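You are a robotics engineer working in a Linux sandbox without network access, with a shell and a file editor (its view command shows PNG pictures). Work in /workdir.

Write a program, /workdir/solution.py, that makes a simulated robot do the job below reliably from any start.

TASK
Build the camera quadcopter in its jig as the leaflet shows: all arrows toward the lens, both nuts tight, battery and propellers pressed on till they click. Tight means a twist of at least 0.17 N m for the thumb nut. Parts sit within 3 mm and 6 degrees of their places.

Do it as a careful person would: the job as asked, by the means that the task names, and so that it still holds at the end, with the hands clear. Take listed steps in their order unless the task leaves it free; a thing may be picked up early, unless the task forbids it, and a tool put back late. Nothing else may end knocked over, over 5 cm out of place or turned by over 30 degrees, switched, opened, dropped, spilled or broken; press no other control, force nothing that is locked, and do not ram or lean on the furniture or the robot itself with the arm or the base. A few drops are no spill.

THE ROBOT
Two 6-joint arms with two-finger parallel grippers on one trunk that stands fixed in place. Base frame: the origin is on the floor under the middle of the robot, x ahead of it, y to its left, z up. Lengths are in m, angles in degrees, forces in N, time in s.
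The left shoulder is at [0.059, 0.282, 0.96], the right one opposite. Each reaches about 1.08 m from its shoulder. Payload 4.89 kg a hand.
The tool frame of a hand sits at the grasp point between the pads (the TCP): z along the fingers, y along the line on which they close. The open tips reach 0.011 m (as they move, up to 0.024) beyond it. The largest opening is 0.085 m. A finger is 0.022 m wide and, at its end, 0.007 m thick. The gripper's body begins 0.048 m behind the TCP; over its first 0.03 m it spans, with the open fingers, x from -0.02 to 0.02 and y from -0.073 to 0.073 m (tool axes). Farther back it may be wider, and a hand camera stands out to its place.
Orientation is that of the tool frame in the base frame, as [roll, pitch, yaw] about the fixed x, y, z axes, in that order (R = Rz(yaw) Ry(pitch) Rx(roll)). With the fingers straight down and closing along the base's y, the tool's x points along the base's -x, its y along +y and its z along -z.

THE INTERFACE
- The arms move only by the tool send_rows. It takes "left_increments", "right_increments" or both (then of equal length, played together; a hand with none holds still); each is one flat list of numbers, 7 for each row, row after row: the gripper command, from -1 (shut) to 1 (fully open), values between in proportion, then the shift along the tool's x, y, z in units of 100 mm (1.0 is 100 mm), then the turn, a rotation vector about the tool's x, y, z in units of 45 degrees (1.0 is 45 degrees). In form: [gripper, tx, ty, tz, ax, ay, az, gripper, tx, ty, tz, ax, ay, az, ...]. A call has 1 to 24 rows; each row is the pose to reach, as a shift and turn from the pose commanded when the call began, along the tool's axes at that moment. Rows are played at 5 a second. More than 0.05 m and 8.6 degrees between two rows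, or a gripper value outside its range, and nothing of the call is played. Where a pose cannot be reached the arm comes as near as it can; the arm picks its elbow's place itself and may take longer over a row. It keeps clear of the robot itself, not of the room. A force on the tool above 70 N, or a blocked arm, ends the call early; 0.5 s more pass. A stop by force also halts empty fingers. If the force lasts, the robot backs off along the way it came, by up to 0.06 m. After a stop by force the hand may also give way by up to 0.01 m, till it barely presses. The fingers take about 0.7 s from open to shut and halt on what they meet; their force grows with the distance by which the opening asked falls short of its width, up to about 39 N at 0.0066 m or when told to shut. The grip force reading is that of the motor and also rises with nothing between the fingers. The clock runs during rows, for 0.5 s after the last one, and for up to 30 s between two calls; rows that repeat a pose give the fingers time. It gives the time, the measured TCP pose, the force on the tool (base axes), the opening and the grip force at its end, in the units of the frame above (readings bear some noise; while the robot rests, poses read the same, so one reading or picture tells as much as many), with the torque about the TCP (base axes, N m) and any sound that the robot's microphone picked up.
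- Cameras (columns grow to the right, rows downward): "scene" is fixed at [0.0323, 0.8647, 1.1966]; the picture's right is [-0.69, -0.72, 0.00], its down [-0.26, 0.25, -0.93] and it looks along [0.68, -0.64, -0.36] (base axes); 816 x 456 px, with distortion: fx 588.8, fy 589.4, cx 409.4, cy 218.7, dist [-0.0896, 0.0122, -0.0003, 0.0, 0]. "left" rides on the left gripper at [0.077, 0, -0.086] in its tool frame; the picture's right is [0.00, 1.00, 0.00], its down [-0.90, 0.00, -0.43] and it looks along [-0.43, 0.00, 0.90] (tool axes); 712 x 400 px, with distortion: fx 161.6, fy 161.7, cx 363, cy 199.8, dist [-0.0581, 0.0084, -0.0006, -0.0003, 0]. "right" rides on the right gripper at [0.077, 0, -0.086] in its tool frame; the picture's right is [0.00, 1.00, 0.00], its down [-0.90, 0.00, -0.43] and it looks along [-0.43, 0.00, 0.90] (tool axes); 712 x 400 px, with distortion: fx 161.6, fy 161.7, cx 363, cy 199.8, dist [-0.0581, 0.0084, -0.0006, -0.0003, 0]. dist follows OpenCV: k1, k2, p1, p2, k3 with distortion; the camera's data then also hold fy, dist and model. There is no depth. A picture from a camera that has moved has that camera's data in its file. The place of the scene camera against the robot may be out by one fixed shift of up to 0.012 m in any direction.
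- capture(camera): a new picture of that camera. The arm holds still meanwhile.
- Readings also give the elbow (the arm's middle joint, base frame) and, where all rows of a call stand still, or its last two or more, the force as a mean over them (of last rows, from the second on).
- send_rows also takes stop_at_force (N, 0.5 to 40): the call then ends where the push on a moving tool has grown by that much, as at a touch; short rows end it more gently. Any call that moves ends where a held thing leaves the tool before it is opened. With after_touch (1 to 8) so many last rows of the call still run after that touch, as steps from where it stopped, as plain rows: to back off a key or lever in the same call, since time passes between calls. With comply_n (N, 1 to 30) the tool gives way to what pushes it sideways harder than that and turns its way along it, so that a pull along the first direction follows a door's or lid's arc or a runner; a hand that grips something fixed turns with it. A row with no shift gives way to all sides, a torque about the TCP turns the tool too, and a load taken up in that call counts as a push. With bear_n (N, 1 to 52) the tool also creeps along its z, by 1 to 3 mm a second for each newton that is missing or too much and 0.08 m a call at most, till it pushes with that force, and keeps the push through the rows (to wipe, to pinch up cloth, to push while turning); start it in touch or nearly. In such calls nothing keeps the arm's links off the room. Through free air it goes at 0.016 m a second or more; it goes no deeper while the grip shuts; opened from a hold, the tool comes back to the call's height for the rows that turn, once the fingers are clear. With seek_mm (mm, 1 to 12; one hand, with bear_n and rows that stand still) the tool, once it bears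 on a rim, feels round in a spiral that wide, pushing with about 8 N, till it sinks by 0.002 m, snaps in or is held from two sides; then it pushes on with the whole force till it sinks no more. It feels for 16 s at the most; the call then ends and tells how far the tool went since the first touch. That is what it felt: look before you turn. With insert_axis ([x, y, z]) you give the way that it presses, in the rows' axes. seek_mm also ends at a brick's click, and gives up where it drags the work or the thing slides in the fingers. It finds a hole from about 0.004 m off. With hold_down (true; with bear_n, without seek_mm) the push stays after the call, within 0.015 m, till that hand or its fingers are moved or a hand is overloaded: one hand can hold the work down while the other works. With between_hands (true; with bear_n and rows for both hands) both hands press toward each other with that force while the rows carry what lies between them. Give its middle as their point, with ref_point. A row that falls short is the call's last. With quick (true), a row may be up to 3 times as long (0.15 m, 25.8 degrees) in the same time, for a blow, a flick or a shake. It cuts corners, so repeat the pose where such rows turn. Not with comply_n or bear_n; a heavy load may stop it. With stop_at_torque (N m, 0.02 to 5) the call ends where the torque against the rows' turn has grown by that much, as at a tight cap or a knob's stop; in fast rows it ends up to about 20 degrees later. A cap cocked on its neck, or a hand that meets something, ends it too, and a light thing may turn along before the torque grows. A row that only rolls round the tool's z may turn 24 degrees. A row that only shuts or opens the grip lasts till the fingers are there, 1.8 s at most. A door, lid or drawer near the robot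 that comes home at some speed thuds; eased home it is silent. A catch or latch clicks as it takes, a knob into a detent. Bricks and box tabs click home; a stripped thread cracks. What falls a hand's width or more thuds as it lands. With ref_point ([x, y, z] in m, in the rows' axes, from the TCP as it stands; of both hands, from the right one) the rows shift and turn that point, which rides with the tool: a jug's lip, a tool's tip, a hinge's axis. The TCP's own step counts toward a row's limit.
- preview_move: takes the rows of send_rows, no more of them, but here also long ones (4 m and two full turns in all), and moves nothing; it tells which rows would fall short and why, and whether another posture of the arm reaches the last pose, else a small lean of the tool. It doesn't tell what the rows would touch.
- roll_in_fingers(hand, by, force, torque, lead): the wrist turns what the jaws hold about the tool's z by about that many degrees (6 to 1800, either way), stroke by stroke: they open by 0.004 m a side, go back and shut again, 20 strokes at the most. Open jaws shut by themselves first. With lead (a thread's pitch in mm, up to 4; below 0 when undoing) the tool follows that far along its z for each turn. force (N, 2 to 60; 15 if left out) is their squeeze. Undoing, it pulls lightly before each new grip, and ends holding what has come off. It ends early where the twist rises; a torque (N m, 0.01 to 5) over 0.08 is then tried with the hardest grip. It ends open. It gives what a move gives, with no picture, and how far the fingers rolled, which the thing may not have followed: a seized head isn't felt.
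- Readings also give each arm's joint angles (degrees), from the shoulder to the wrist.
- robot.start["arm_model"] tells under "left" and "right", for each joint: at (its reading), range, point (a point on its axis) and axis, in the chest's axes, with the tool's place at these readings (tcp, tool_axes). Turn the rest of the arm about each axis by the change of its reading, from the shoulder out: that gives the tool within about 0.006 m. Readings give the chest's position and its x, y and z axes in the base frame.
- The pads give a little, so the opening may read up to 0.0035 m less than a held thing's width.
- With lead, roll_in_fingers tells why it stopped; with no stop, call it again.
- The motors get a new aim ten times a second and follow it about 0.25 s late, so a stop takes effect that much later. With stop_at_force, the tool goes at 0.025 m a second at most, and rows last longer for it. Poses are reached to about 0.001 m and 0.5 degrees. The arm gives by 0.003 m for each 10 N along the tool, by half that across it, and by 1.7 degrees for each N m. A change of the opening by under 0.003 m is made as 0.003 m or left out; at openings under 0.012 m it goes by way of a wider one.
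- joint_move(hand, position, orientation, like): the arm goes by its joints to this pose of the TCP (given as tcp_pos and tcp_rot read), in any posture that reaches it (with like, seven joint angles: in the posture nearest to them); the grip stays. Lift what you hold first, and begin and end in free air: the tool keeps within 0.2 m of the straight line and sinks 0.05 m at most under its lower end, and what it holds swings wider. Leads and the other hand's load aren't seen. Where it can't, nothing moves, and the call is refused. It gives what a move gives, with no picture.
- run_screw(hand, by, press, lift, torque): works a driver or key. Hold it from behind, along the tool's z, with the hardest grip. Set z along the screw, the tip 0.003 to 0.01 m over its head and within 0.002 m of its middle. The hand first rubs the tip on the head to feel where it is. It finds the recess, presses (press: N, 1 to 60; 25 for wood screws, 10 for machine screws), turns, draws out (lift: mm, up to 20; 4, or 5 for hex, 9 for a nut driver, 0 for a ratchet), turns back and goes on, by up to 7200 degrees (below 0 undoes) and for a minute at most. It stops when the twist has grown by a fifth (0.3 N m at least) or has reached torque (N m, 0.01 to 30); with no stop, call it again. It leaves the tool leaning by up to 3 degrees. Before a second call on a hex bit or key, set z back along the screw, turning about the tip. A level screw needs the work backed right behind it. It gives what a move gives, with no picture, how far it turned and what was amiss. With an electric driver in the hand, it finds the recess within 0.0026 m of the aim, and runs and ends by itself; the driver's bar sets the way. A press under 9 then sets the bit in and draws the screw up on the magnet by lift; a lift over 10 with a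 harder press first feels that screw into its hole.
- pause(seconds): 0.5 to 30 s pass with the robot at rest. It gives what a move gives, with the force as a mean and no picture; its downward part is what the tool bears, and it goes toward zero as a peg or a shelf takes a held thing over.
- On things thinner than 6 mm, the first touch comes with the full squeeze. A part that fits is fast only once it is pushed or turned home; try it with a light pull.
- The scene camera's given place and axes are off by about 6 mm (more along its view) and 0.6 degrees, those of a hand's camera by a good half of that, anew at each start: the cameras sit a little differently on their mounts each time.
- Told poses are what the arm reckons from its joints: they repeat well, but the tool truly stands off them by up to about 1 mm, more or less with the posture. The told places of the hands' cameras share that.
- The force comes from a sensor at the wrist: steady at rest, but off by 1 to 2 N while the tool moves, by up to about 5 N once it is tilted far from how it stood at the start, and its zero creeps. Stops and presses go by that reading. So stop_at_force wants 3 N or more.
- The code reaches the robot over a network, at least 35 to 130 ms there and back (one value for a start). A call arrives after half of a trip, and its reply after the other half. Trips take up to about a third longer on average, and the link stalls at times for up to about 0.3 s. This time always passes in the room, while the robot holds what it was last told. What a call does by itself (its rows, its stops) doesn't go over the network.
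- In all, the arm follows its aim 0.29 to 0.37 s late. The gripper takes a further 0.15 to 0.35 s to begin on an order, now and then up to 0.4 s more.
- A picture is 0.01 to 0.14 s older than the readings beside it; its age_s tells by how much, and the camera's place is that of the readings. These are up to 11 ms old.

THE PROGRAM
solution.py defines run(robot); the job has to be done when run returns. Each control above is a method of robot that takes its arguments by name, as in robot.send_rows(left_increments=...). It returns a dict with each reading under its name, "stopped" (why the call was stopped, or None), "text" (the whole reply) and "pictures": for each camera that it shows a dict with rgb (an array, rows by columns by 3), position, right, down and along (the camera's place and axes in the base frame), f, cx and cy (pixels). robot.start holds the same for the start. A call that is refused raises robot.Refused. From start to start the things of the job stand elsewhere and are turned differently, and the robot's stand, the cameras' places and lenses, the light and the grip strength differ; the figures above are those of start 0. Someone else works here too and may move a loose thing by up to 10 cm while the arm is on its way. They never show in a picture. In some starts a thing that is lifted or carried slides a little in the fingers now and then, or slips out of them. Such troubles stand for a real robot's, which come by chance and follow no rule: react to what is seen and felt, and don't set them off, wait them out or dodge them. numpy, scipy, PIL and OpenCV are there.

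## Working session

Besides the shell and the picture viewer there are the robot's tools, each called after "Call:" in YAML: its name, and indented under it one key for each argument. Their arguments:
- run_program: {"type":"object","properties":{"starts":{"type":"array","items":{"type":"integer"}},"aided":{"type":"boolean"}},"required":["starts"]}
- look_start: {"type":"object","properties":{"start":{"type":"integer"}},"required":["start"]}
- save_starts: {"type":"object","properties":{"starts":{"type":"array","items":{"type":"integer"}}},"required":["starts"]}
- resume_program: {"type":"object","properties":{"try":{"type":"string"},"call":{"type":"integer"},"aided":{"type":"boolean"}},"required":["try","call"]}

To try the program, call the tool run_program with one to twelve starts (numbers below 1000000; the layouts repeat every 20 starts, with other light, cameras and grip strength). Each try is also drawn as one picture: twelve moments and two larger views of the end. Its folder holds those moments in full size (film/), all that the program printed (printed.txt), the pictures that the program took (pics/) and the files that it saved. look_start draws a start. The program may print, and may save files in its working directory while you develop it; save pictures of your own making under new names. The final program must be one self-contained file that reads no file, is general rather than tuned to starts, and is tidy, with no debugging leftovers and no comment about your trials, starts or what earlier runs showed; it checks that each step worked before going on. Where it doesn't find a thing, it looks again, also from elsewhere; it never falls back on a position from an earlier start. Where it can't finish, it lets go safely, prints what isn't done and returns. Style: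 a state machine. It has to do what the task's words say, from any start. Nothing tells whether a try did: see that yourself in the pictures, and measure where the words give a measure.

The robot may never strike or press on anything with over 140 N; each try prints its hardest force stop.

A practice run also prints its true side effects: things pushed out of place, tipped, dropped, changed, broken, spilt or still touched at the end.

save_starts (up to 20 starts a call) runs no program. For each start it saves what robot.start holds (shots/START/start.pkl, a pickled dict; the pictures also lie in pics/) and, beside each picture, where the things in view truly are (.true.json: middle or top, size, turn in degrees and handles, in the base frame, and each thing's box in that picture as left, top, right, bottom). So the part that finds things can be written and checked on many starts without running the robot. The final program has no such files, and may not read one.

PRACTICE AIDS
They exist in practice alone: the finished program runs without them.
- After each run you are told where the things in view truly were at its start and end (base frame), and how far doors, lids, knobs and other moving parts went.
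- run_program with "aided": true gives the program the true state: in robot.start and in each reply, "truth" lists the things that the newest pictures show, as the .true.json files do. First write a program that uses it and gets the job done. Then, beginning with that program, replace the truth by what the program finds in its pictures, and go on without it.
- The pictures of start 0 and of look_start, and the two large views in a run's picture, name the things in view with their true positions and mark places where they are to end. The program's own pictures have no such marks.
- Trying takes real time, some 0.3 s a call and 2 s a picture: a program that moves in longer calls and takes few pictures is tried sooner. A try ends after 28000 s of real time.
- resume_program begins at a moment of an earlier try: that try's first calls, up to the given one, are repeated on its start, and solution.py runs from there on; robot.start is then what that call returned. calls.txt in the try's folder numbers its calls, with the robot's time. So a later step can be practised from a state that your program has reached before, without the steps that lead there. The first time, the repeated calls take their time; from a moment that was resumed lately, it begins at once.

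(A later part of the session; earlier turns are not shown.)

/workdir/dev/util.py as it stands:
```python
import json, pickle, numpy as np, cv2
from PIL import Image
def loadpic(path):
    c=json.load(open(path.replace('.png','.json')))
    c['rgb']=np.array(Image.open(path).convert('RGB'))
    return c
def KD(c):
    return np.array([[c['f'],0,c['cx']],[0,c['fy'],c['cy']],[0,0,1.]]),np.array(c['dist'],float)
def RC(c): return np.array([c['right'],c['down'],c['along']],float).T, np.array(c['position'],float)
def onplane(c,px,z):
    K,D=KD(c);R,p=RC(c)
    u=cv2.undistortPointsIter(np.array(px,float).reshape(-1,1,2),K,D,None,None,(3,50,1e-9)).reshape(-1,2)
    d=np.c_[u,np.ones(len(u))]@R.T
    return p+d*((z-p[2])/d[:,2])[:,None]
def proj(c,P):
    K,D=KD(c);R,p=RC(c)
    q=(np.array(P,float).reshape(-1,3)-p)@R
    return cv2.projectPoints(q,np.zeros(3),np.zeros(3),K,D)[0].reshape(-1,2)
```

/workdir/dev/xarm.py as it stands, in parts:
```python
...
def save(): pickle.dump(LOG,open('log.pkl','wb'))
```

View /tmp/c0.png

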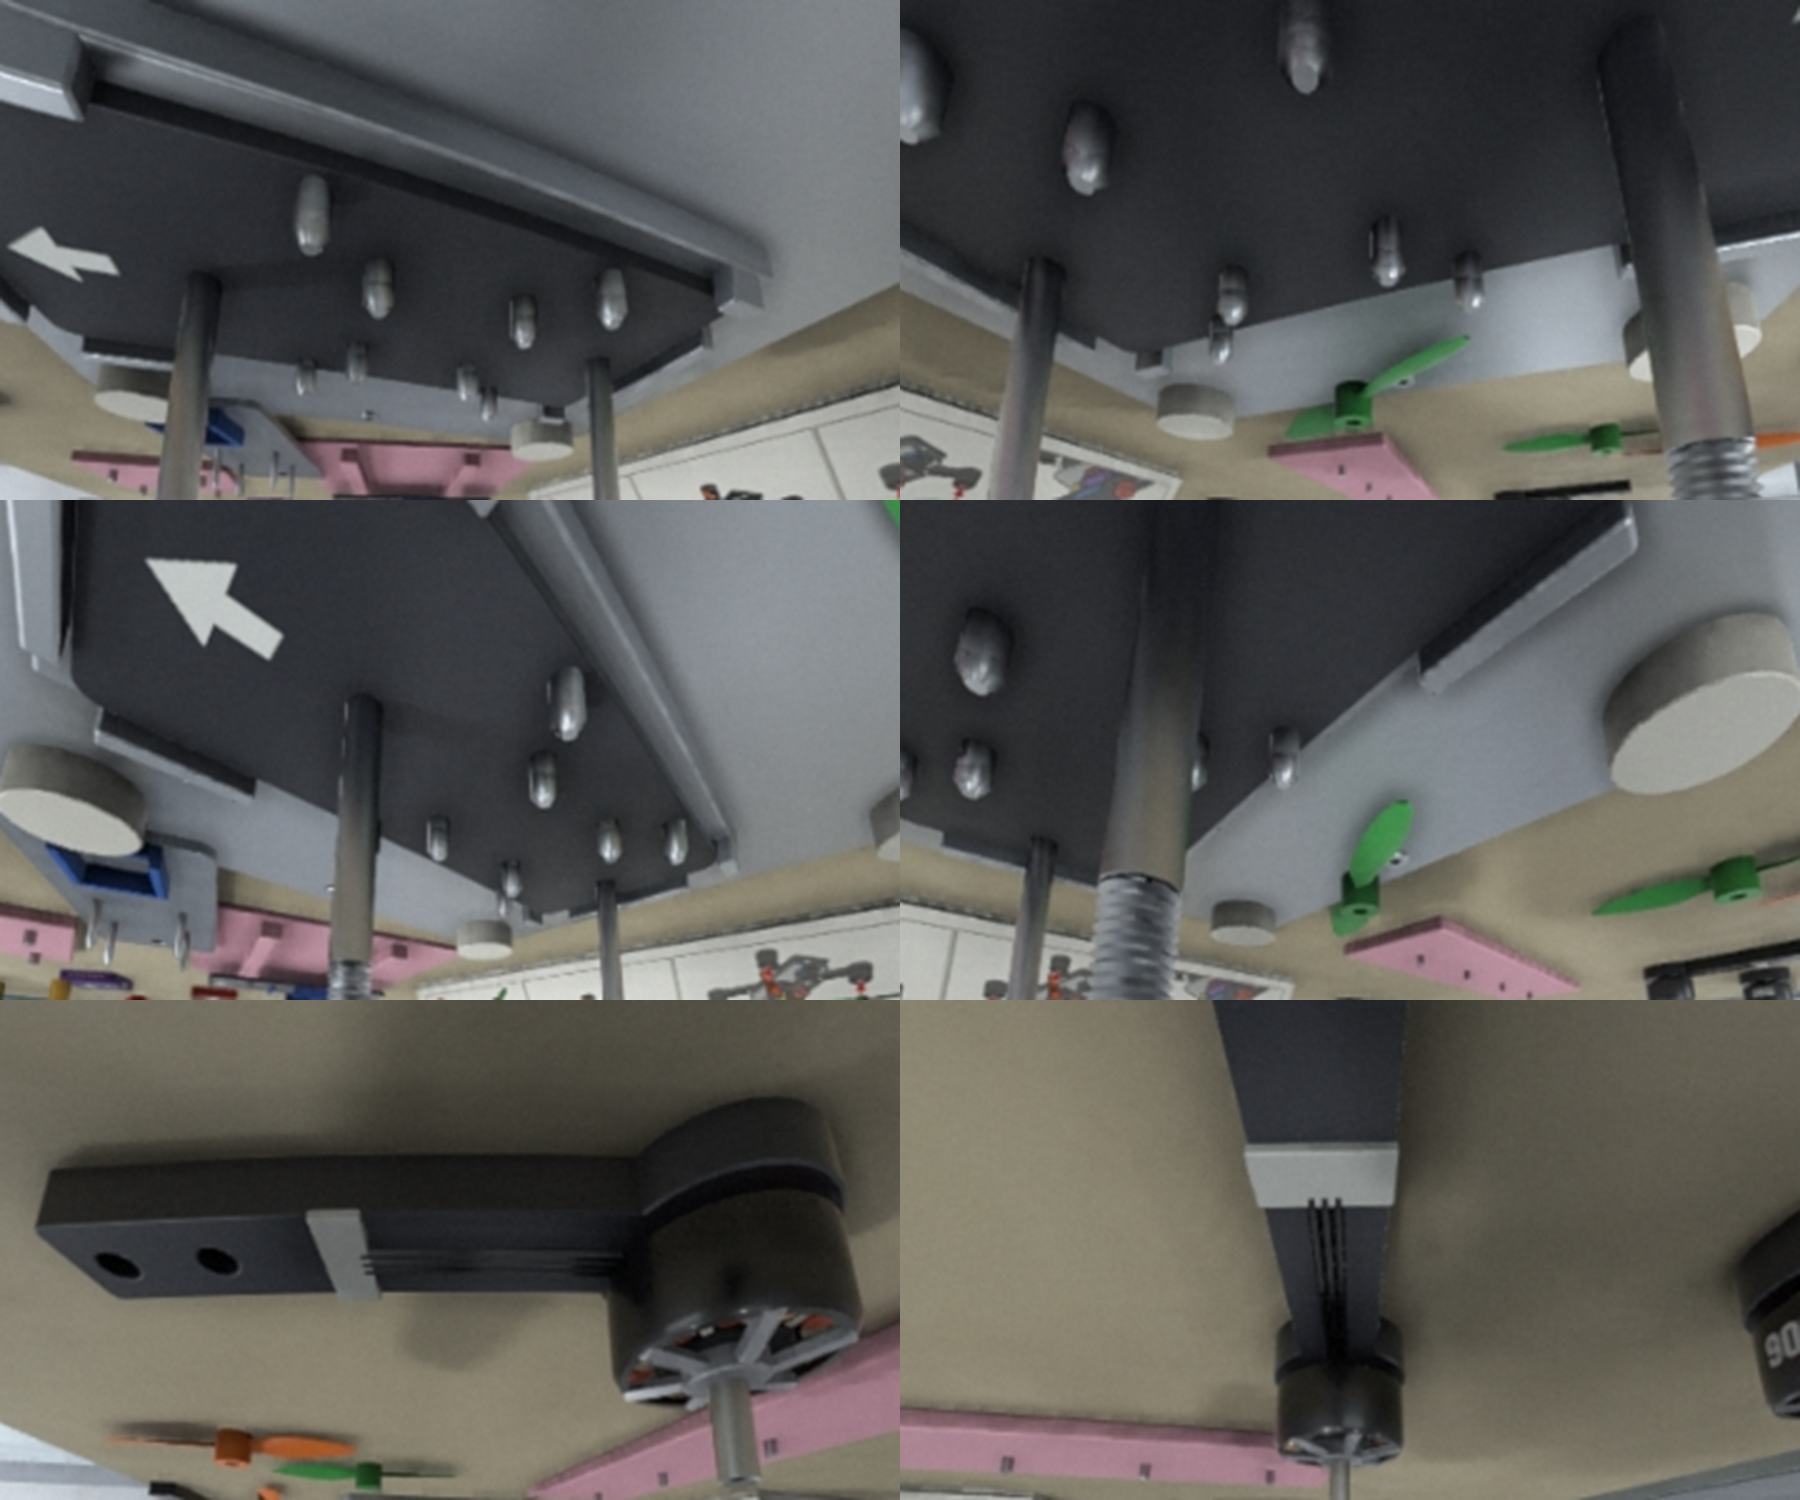

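View /tmp/c1.png

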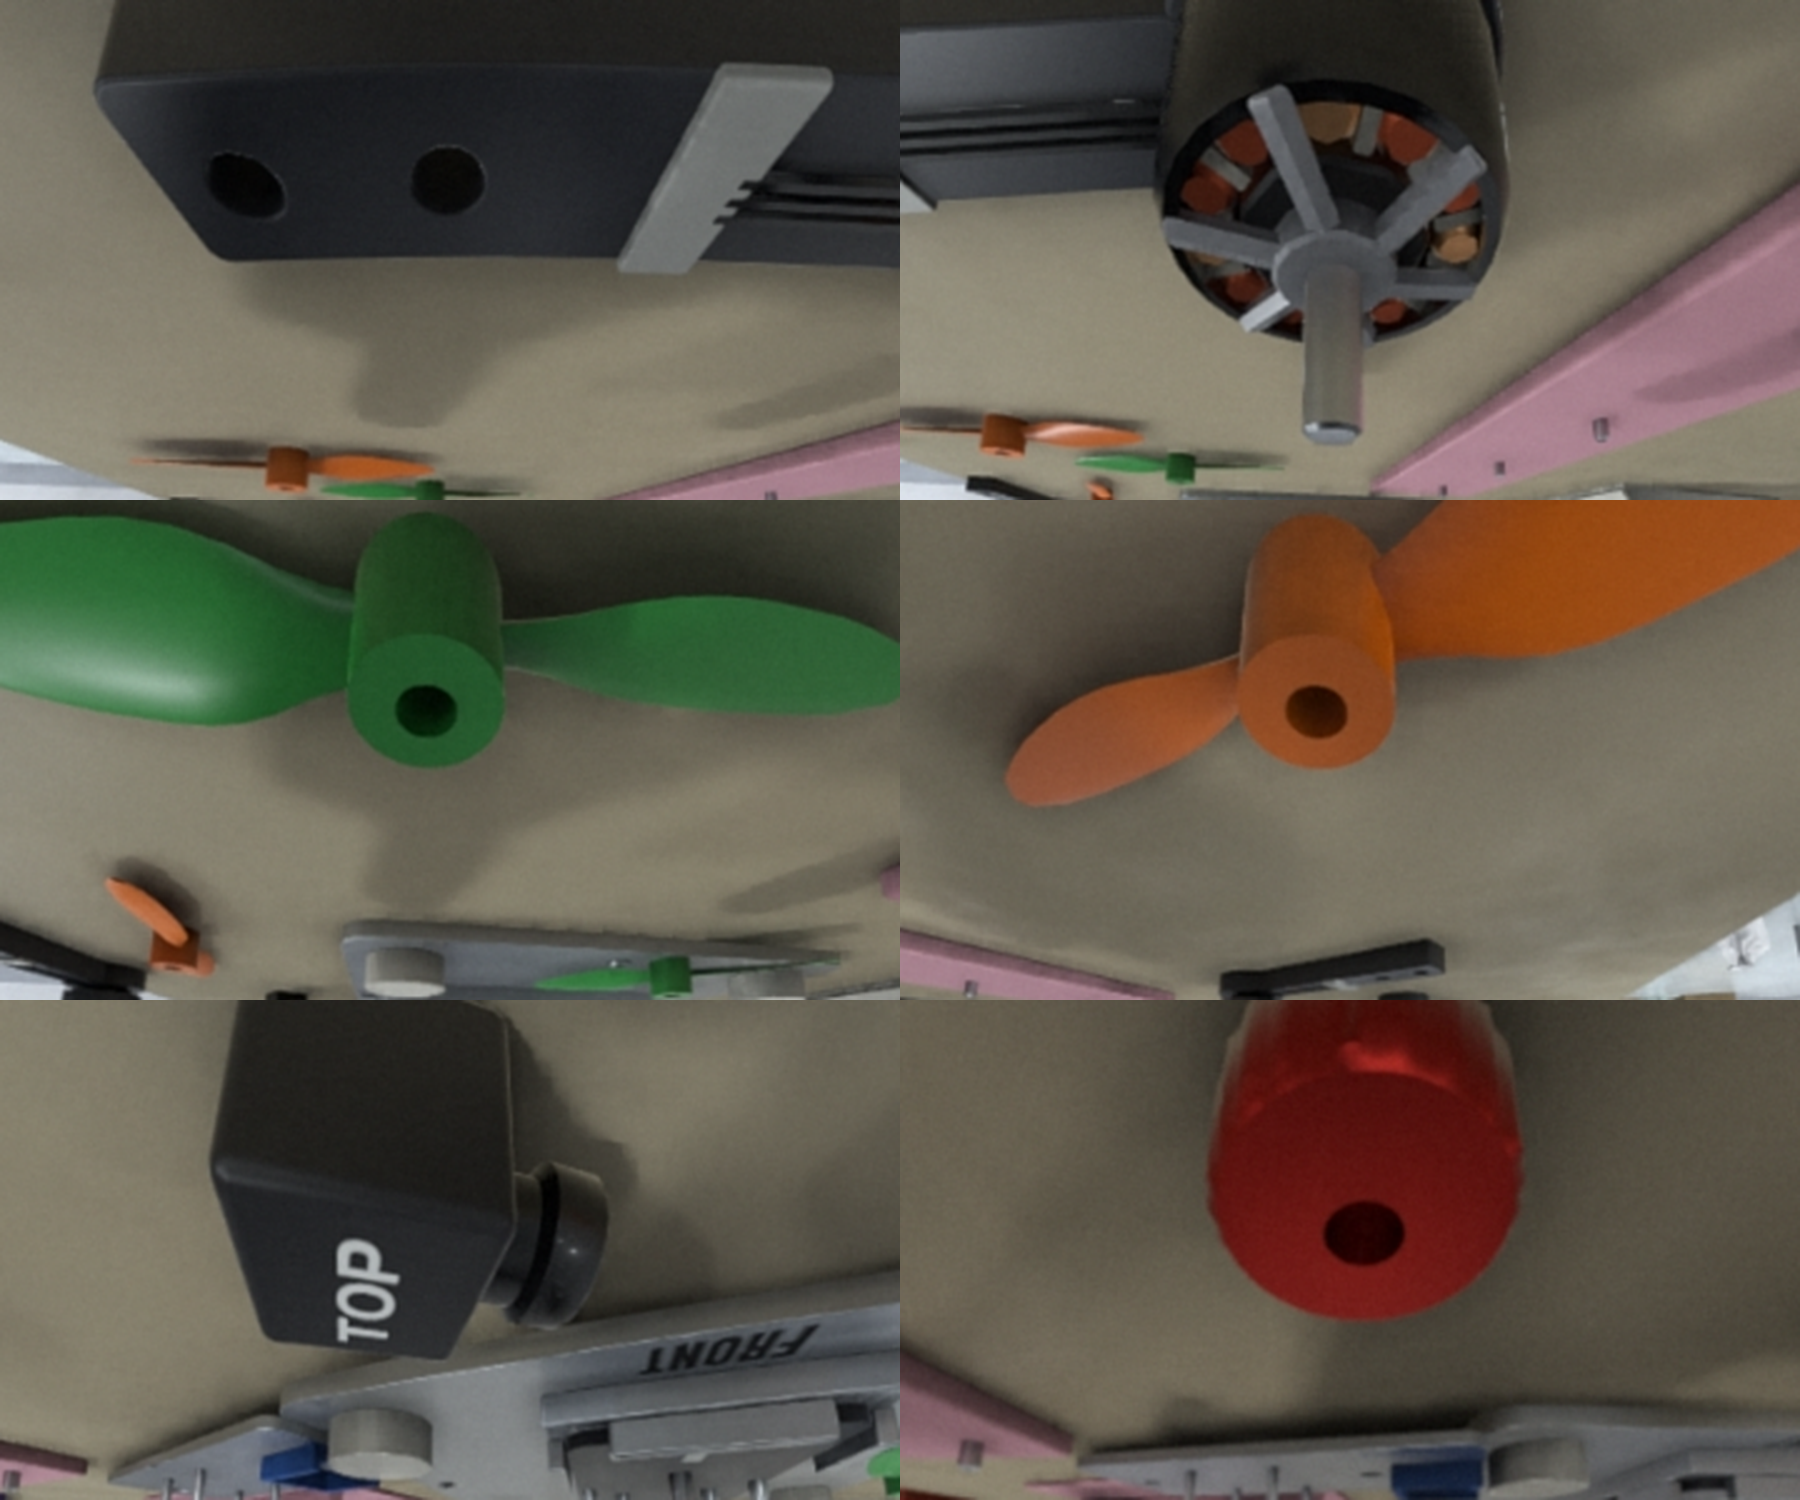

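View /tmp/c2.png

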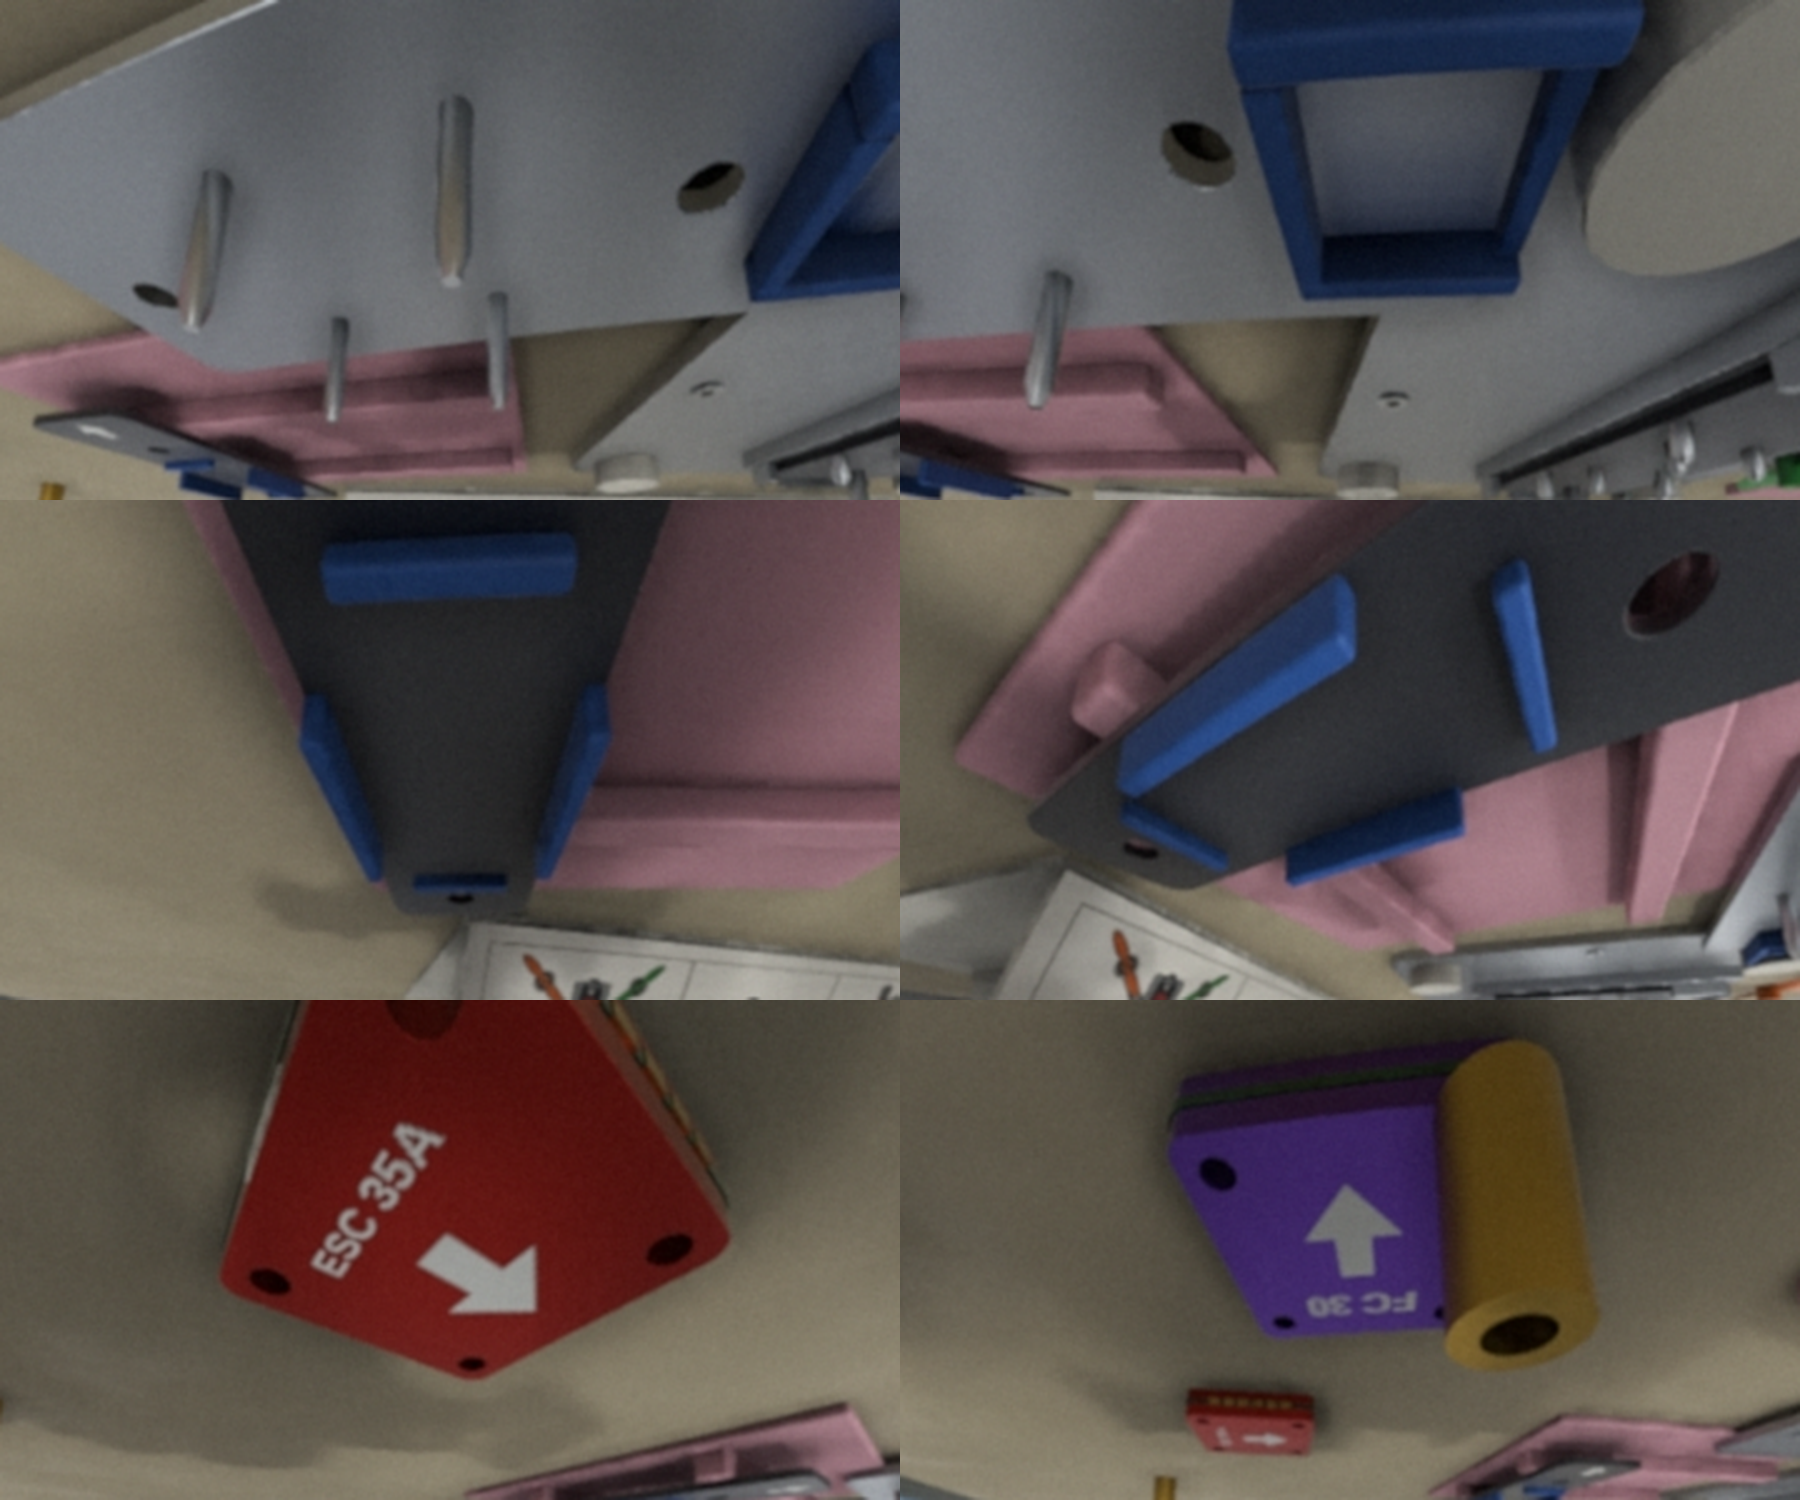

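```bash
cd /workdir; python3 -c "
import sys; sys.path.insert(0,'dev')
from util import *
L=pickle.load(open('runs/003_start0/log.pkl','rb'))
W=Image.new('RGB',(1800,1500))
for i,k in enumerate([68,69]):
    W.paste(Image.fromarray(L[k]['rgb']).crop((183,0,543,200)).resize((900,500),Image.LANCZOS),((i%2)*900,0))
for i,k in enumerate([64,66,42,48,50,54]):
    W.paste(Image.fromarray(L[k]['rgb']).crop((263,85,463,252)).resize((600,500),Image.LANCZOS),((i%3)*600,500+(i//3)*500))
W.save('/tmp/a.png')
"
```

```text
(no output)
```

View /tmp/a.png

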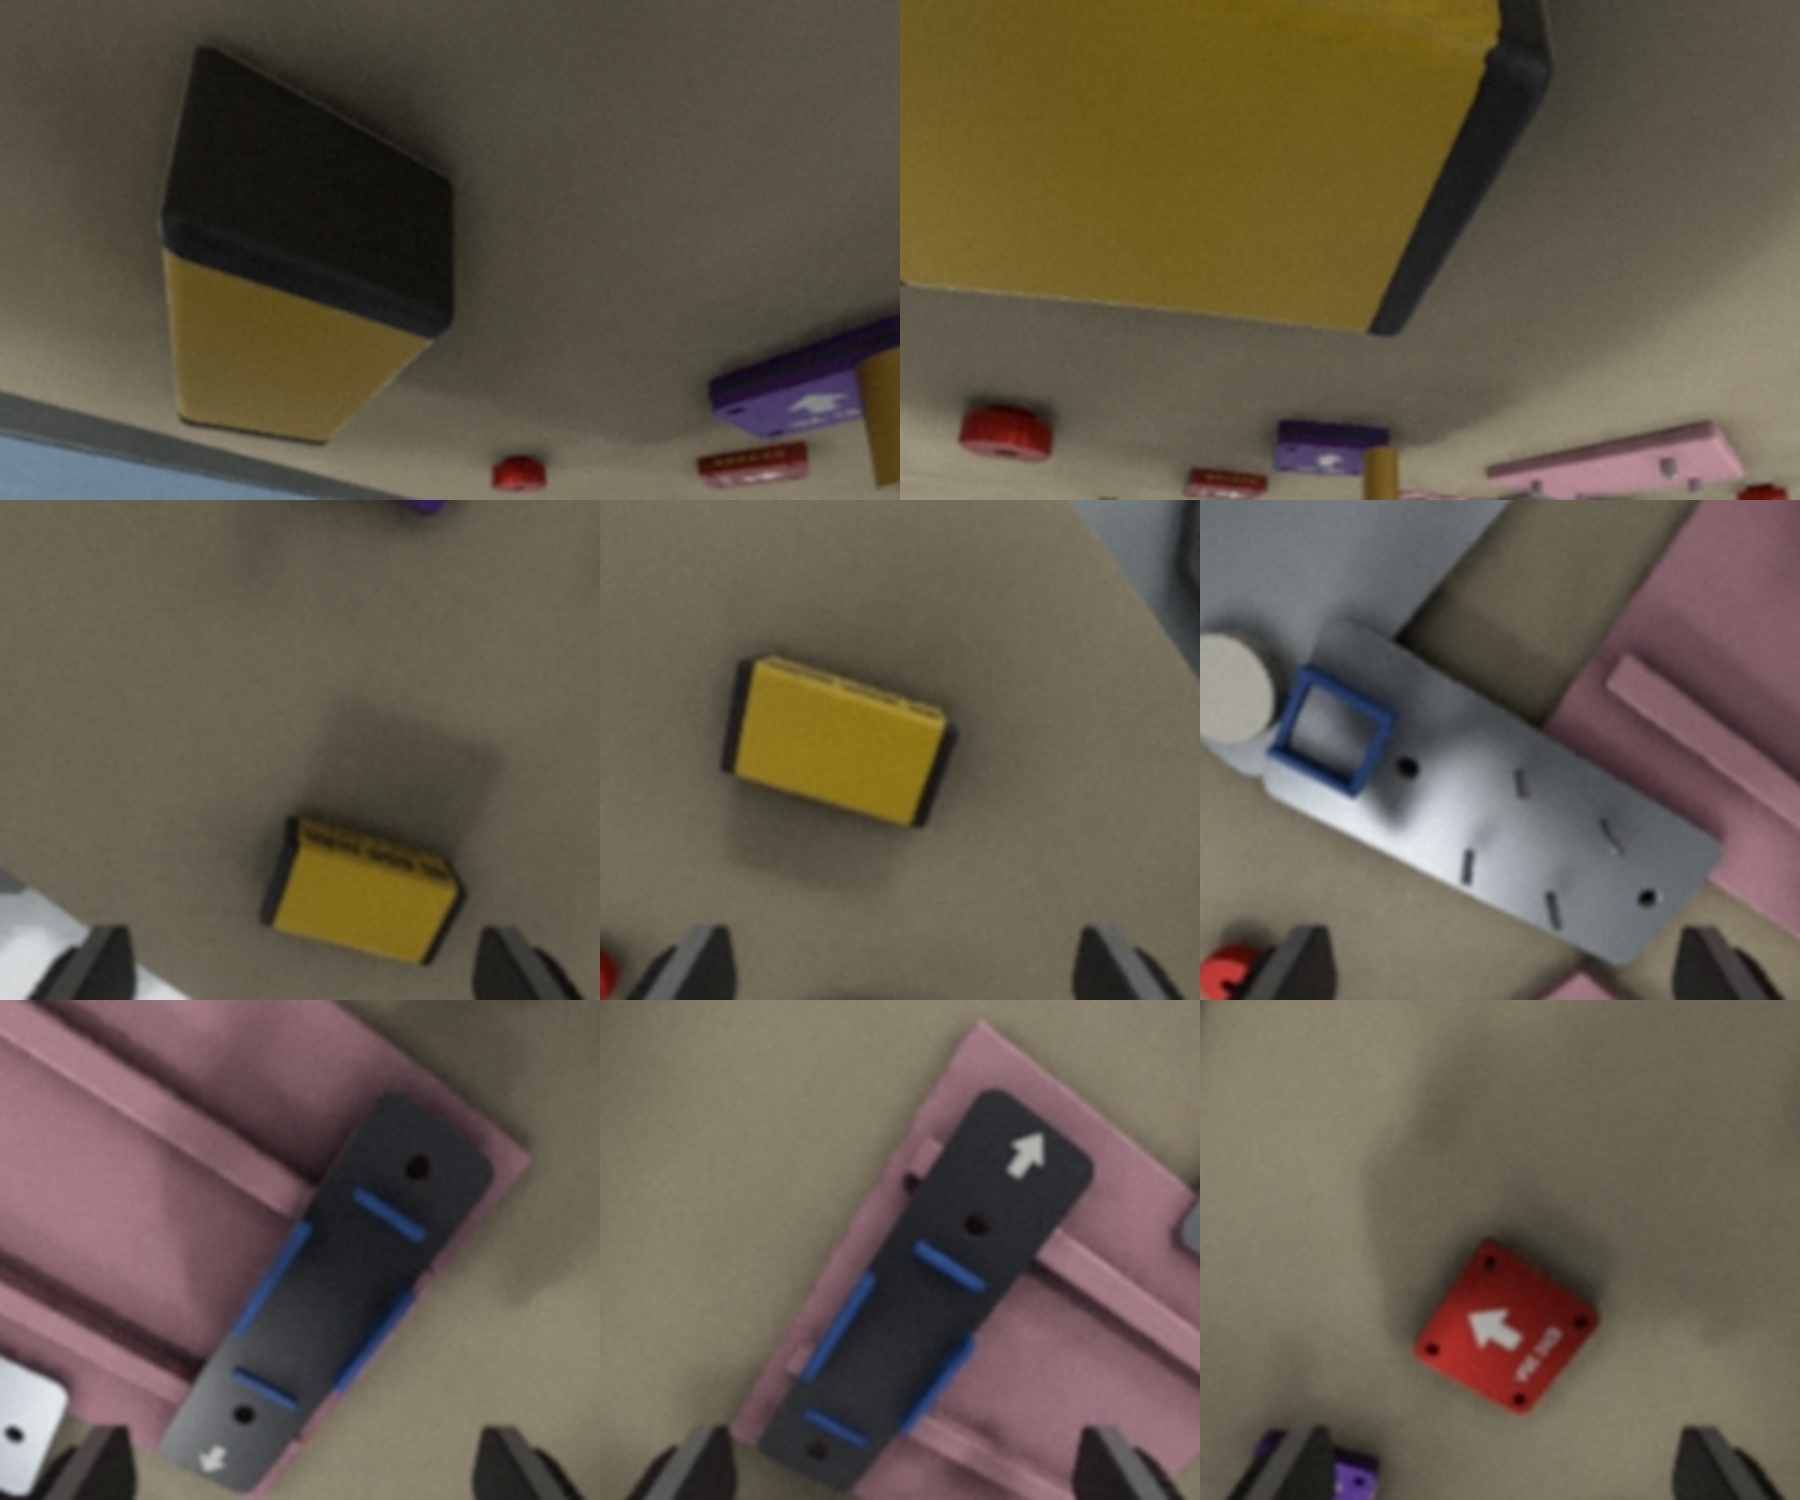

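```bash
cd /workdir; cat > dev/ortho.py <<'EOF'
import sys; sys.path.insert(0,'/workdir/dev')
from util import *
from PIL import ImageDraw
def ortho(c,T,xr,yr,z,s=8):
    """picture of plane z (mm, in frame T); x to the right, y up"""
    xs=np.arange(xr[0],xr[1],1/s); ys=np.arange(yr[1],yr[0],-1/s)
    X,Y=np.meshgrid(xs,ys); P=np.stack([X,Y,np.full_like(X,z)],-1).reshape(-1,3)/1000@T[:3,:3].T+T[:3,3]
    R,p=RC(c); q=(P-p)@R; x=q[:,:2]/q[:,2:]; k1,k2,p1,p2,_=c['dist']; r2=(x**2).sum(1)
    k=1+k1*r2+k2*r2*r2
    u=c['f']*(x[:,0]*k+2*p1*x[:,0]*x[:,1]+p2*(r2+2*x[:,0]**2))+c['cx']; v=c['fy']*(x[:,1]*k+p1*(r2+2*x[:,1]**2)+2*p2*x[:,0]*x[:,1])+c['cy']
    return cv2.remap(c['rgb'],u.reshape(X.shape).astype('f4'),v.reshape(X.shape).astype('f4'),cv2.INTER_CUBIC)
def grid(im,xr,yr,s=8,step=10,gamma=1.0):
    im=Image.fromarray((255*(im/255.)**gamma).astype('u1')); d=ImageDraw.Draw(im)
    for x in range(int(np.ceil(xr[0]/step))*step,int(xr[1]),step):
        d.text(((x-xr[0])*s+2,0),str(x),fill='yellow')
        for y in range(int(np.ceil(yr[0]/step))*step,int(yr[1]),step):
            u,v=(x-xr[0])*s,(yr[1]-y)*s
            d.line([u-3,v,u+3,v],fill='cyan');d.line([u,v-3,u,v+3],fill='cyan')
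    for y in range(int(np.ceil(yr[0]/step))*step,int(yr[1]),step): d.text((0,(yr[1]-y)*s-10),str(y),fill='yellow')
    return im
def TT(x,y,z,yaw):
    T=np.eye(4);c,s=np.cos(np.radians(yaw)),np.sin(np.radians(yaw));T[:2,:2]=[[c,-s],[s,c]];T[:3,3]=x,y,z;return T
EOF
python3 -c "
import sys; sys.path.insert(0,'dev')
from ortho import *
L=pickle.load(open('runs/003_start0/log.pkl','rb'))
T=TT(0.776,0.168,0.74,180)
W=Image.new('RGB',(1760,880))
for i,k in enumerate([3,0]):
    W.paste(grid(ortho(L[k],T,(-110,110),(-110,110),16,4),(-110,110),(-110,110),4),(i*880,0))
W.save('/tmp/a.png')
"
```

```text
(no output)
```

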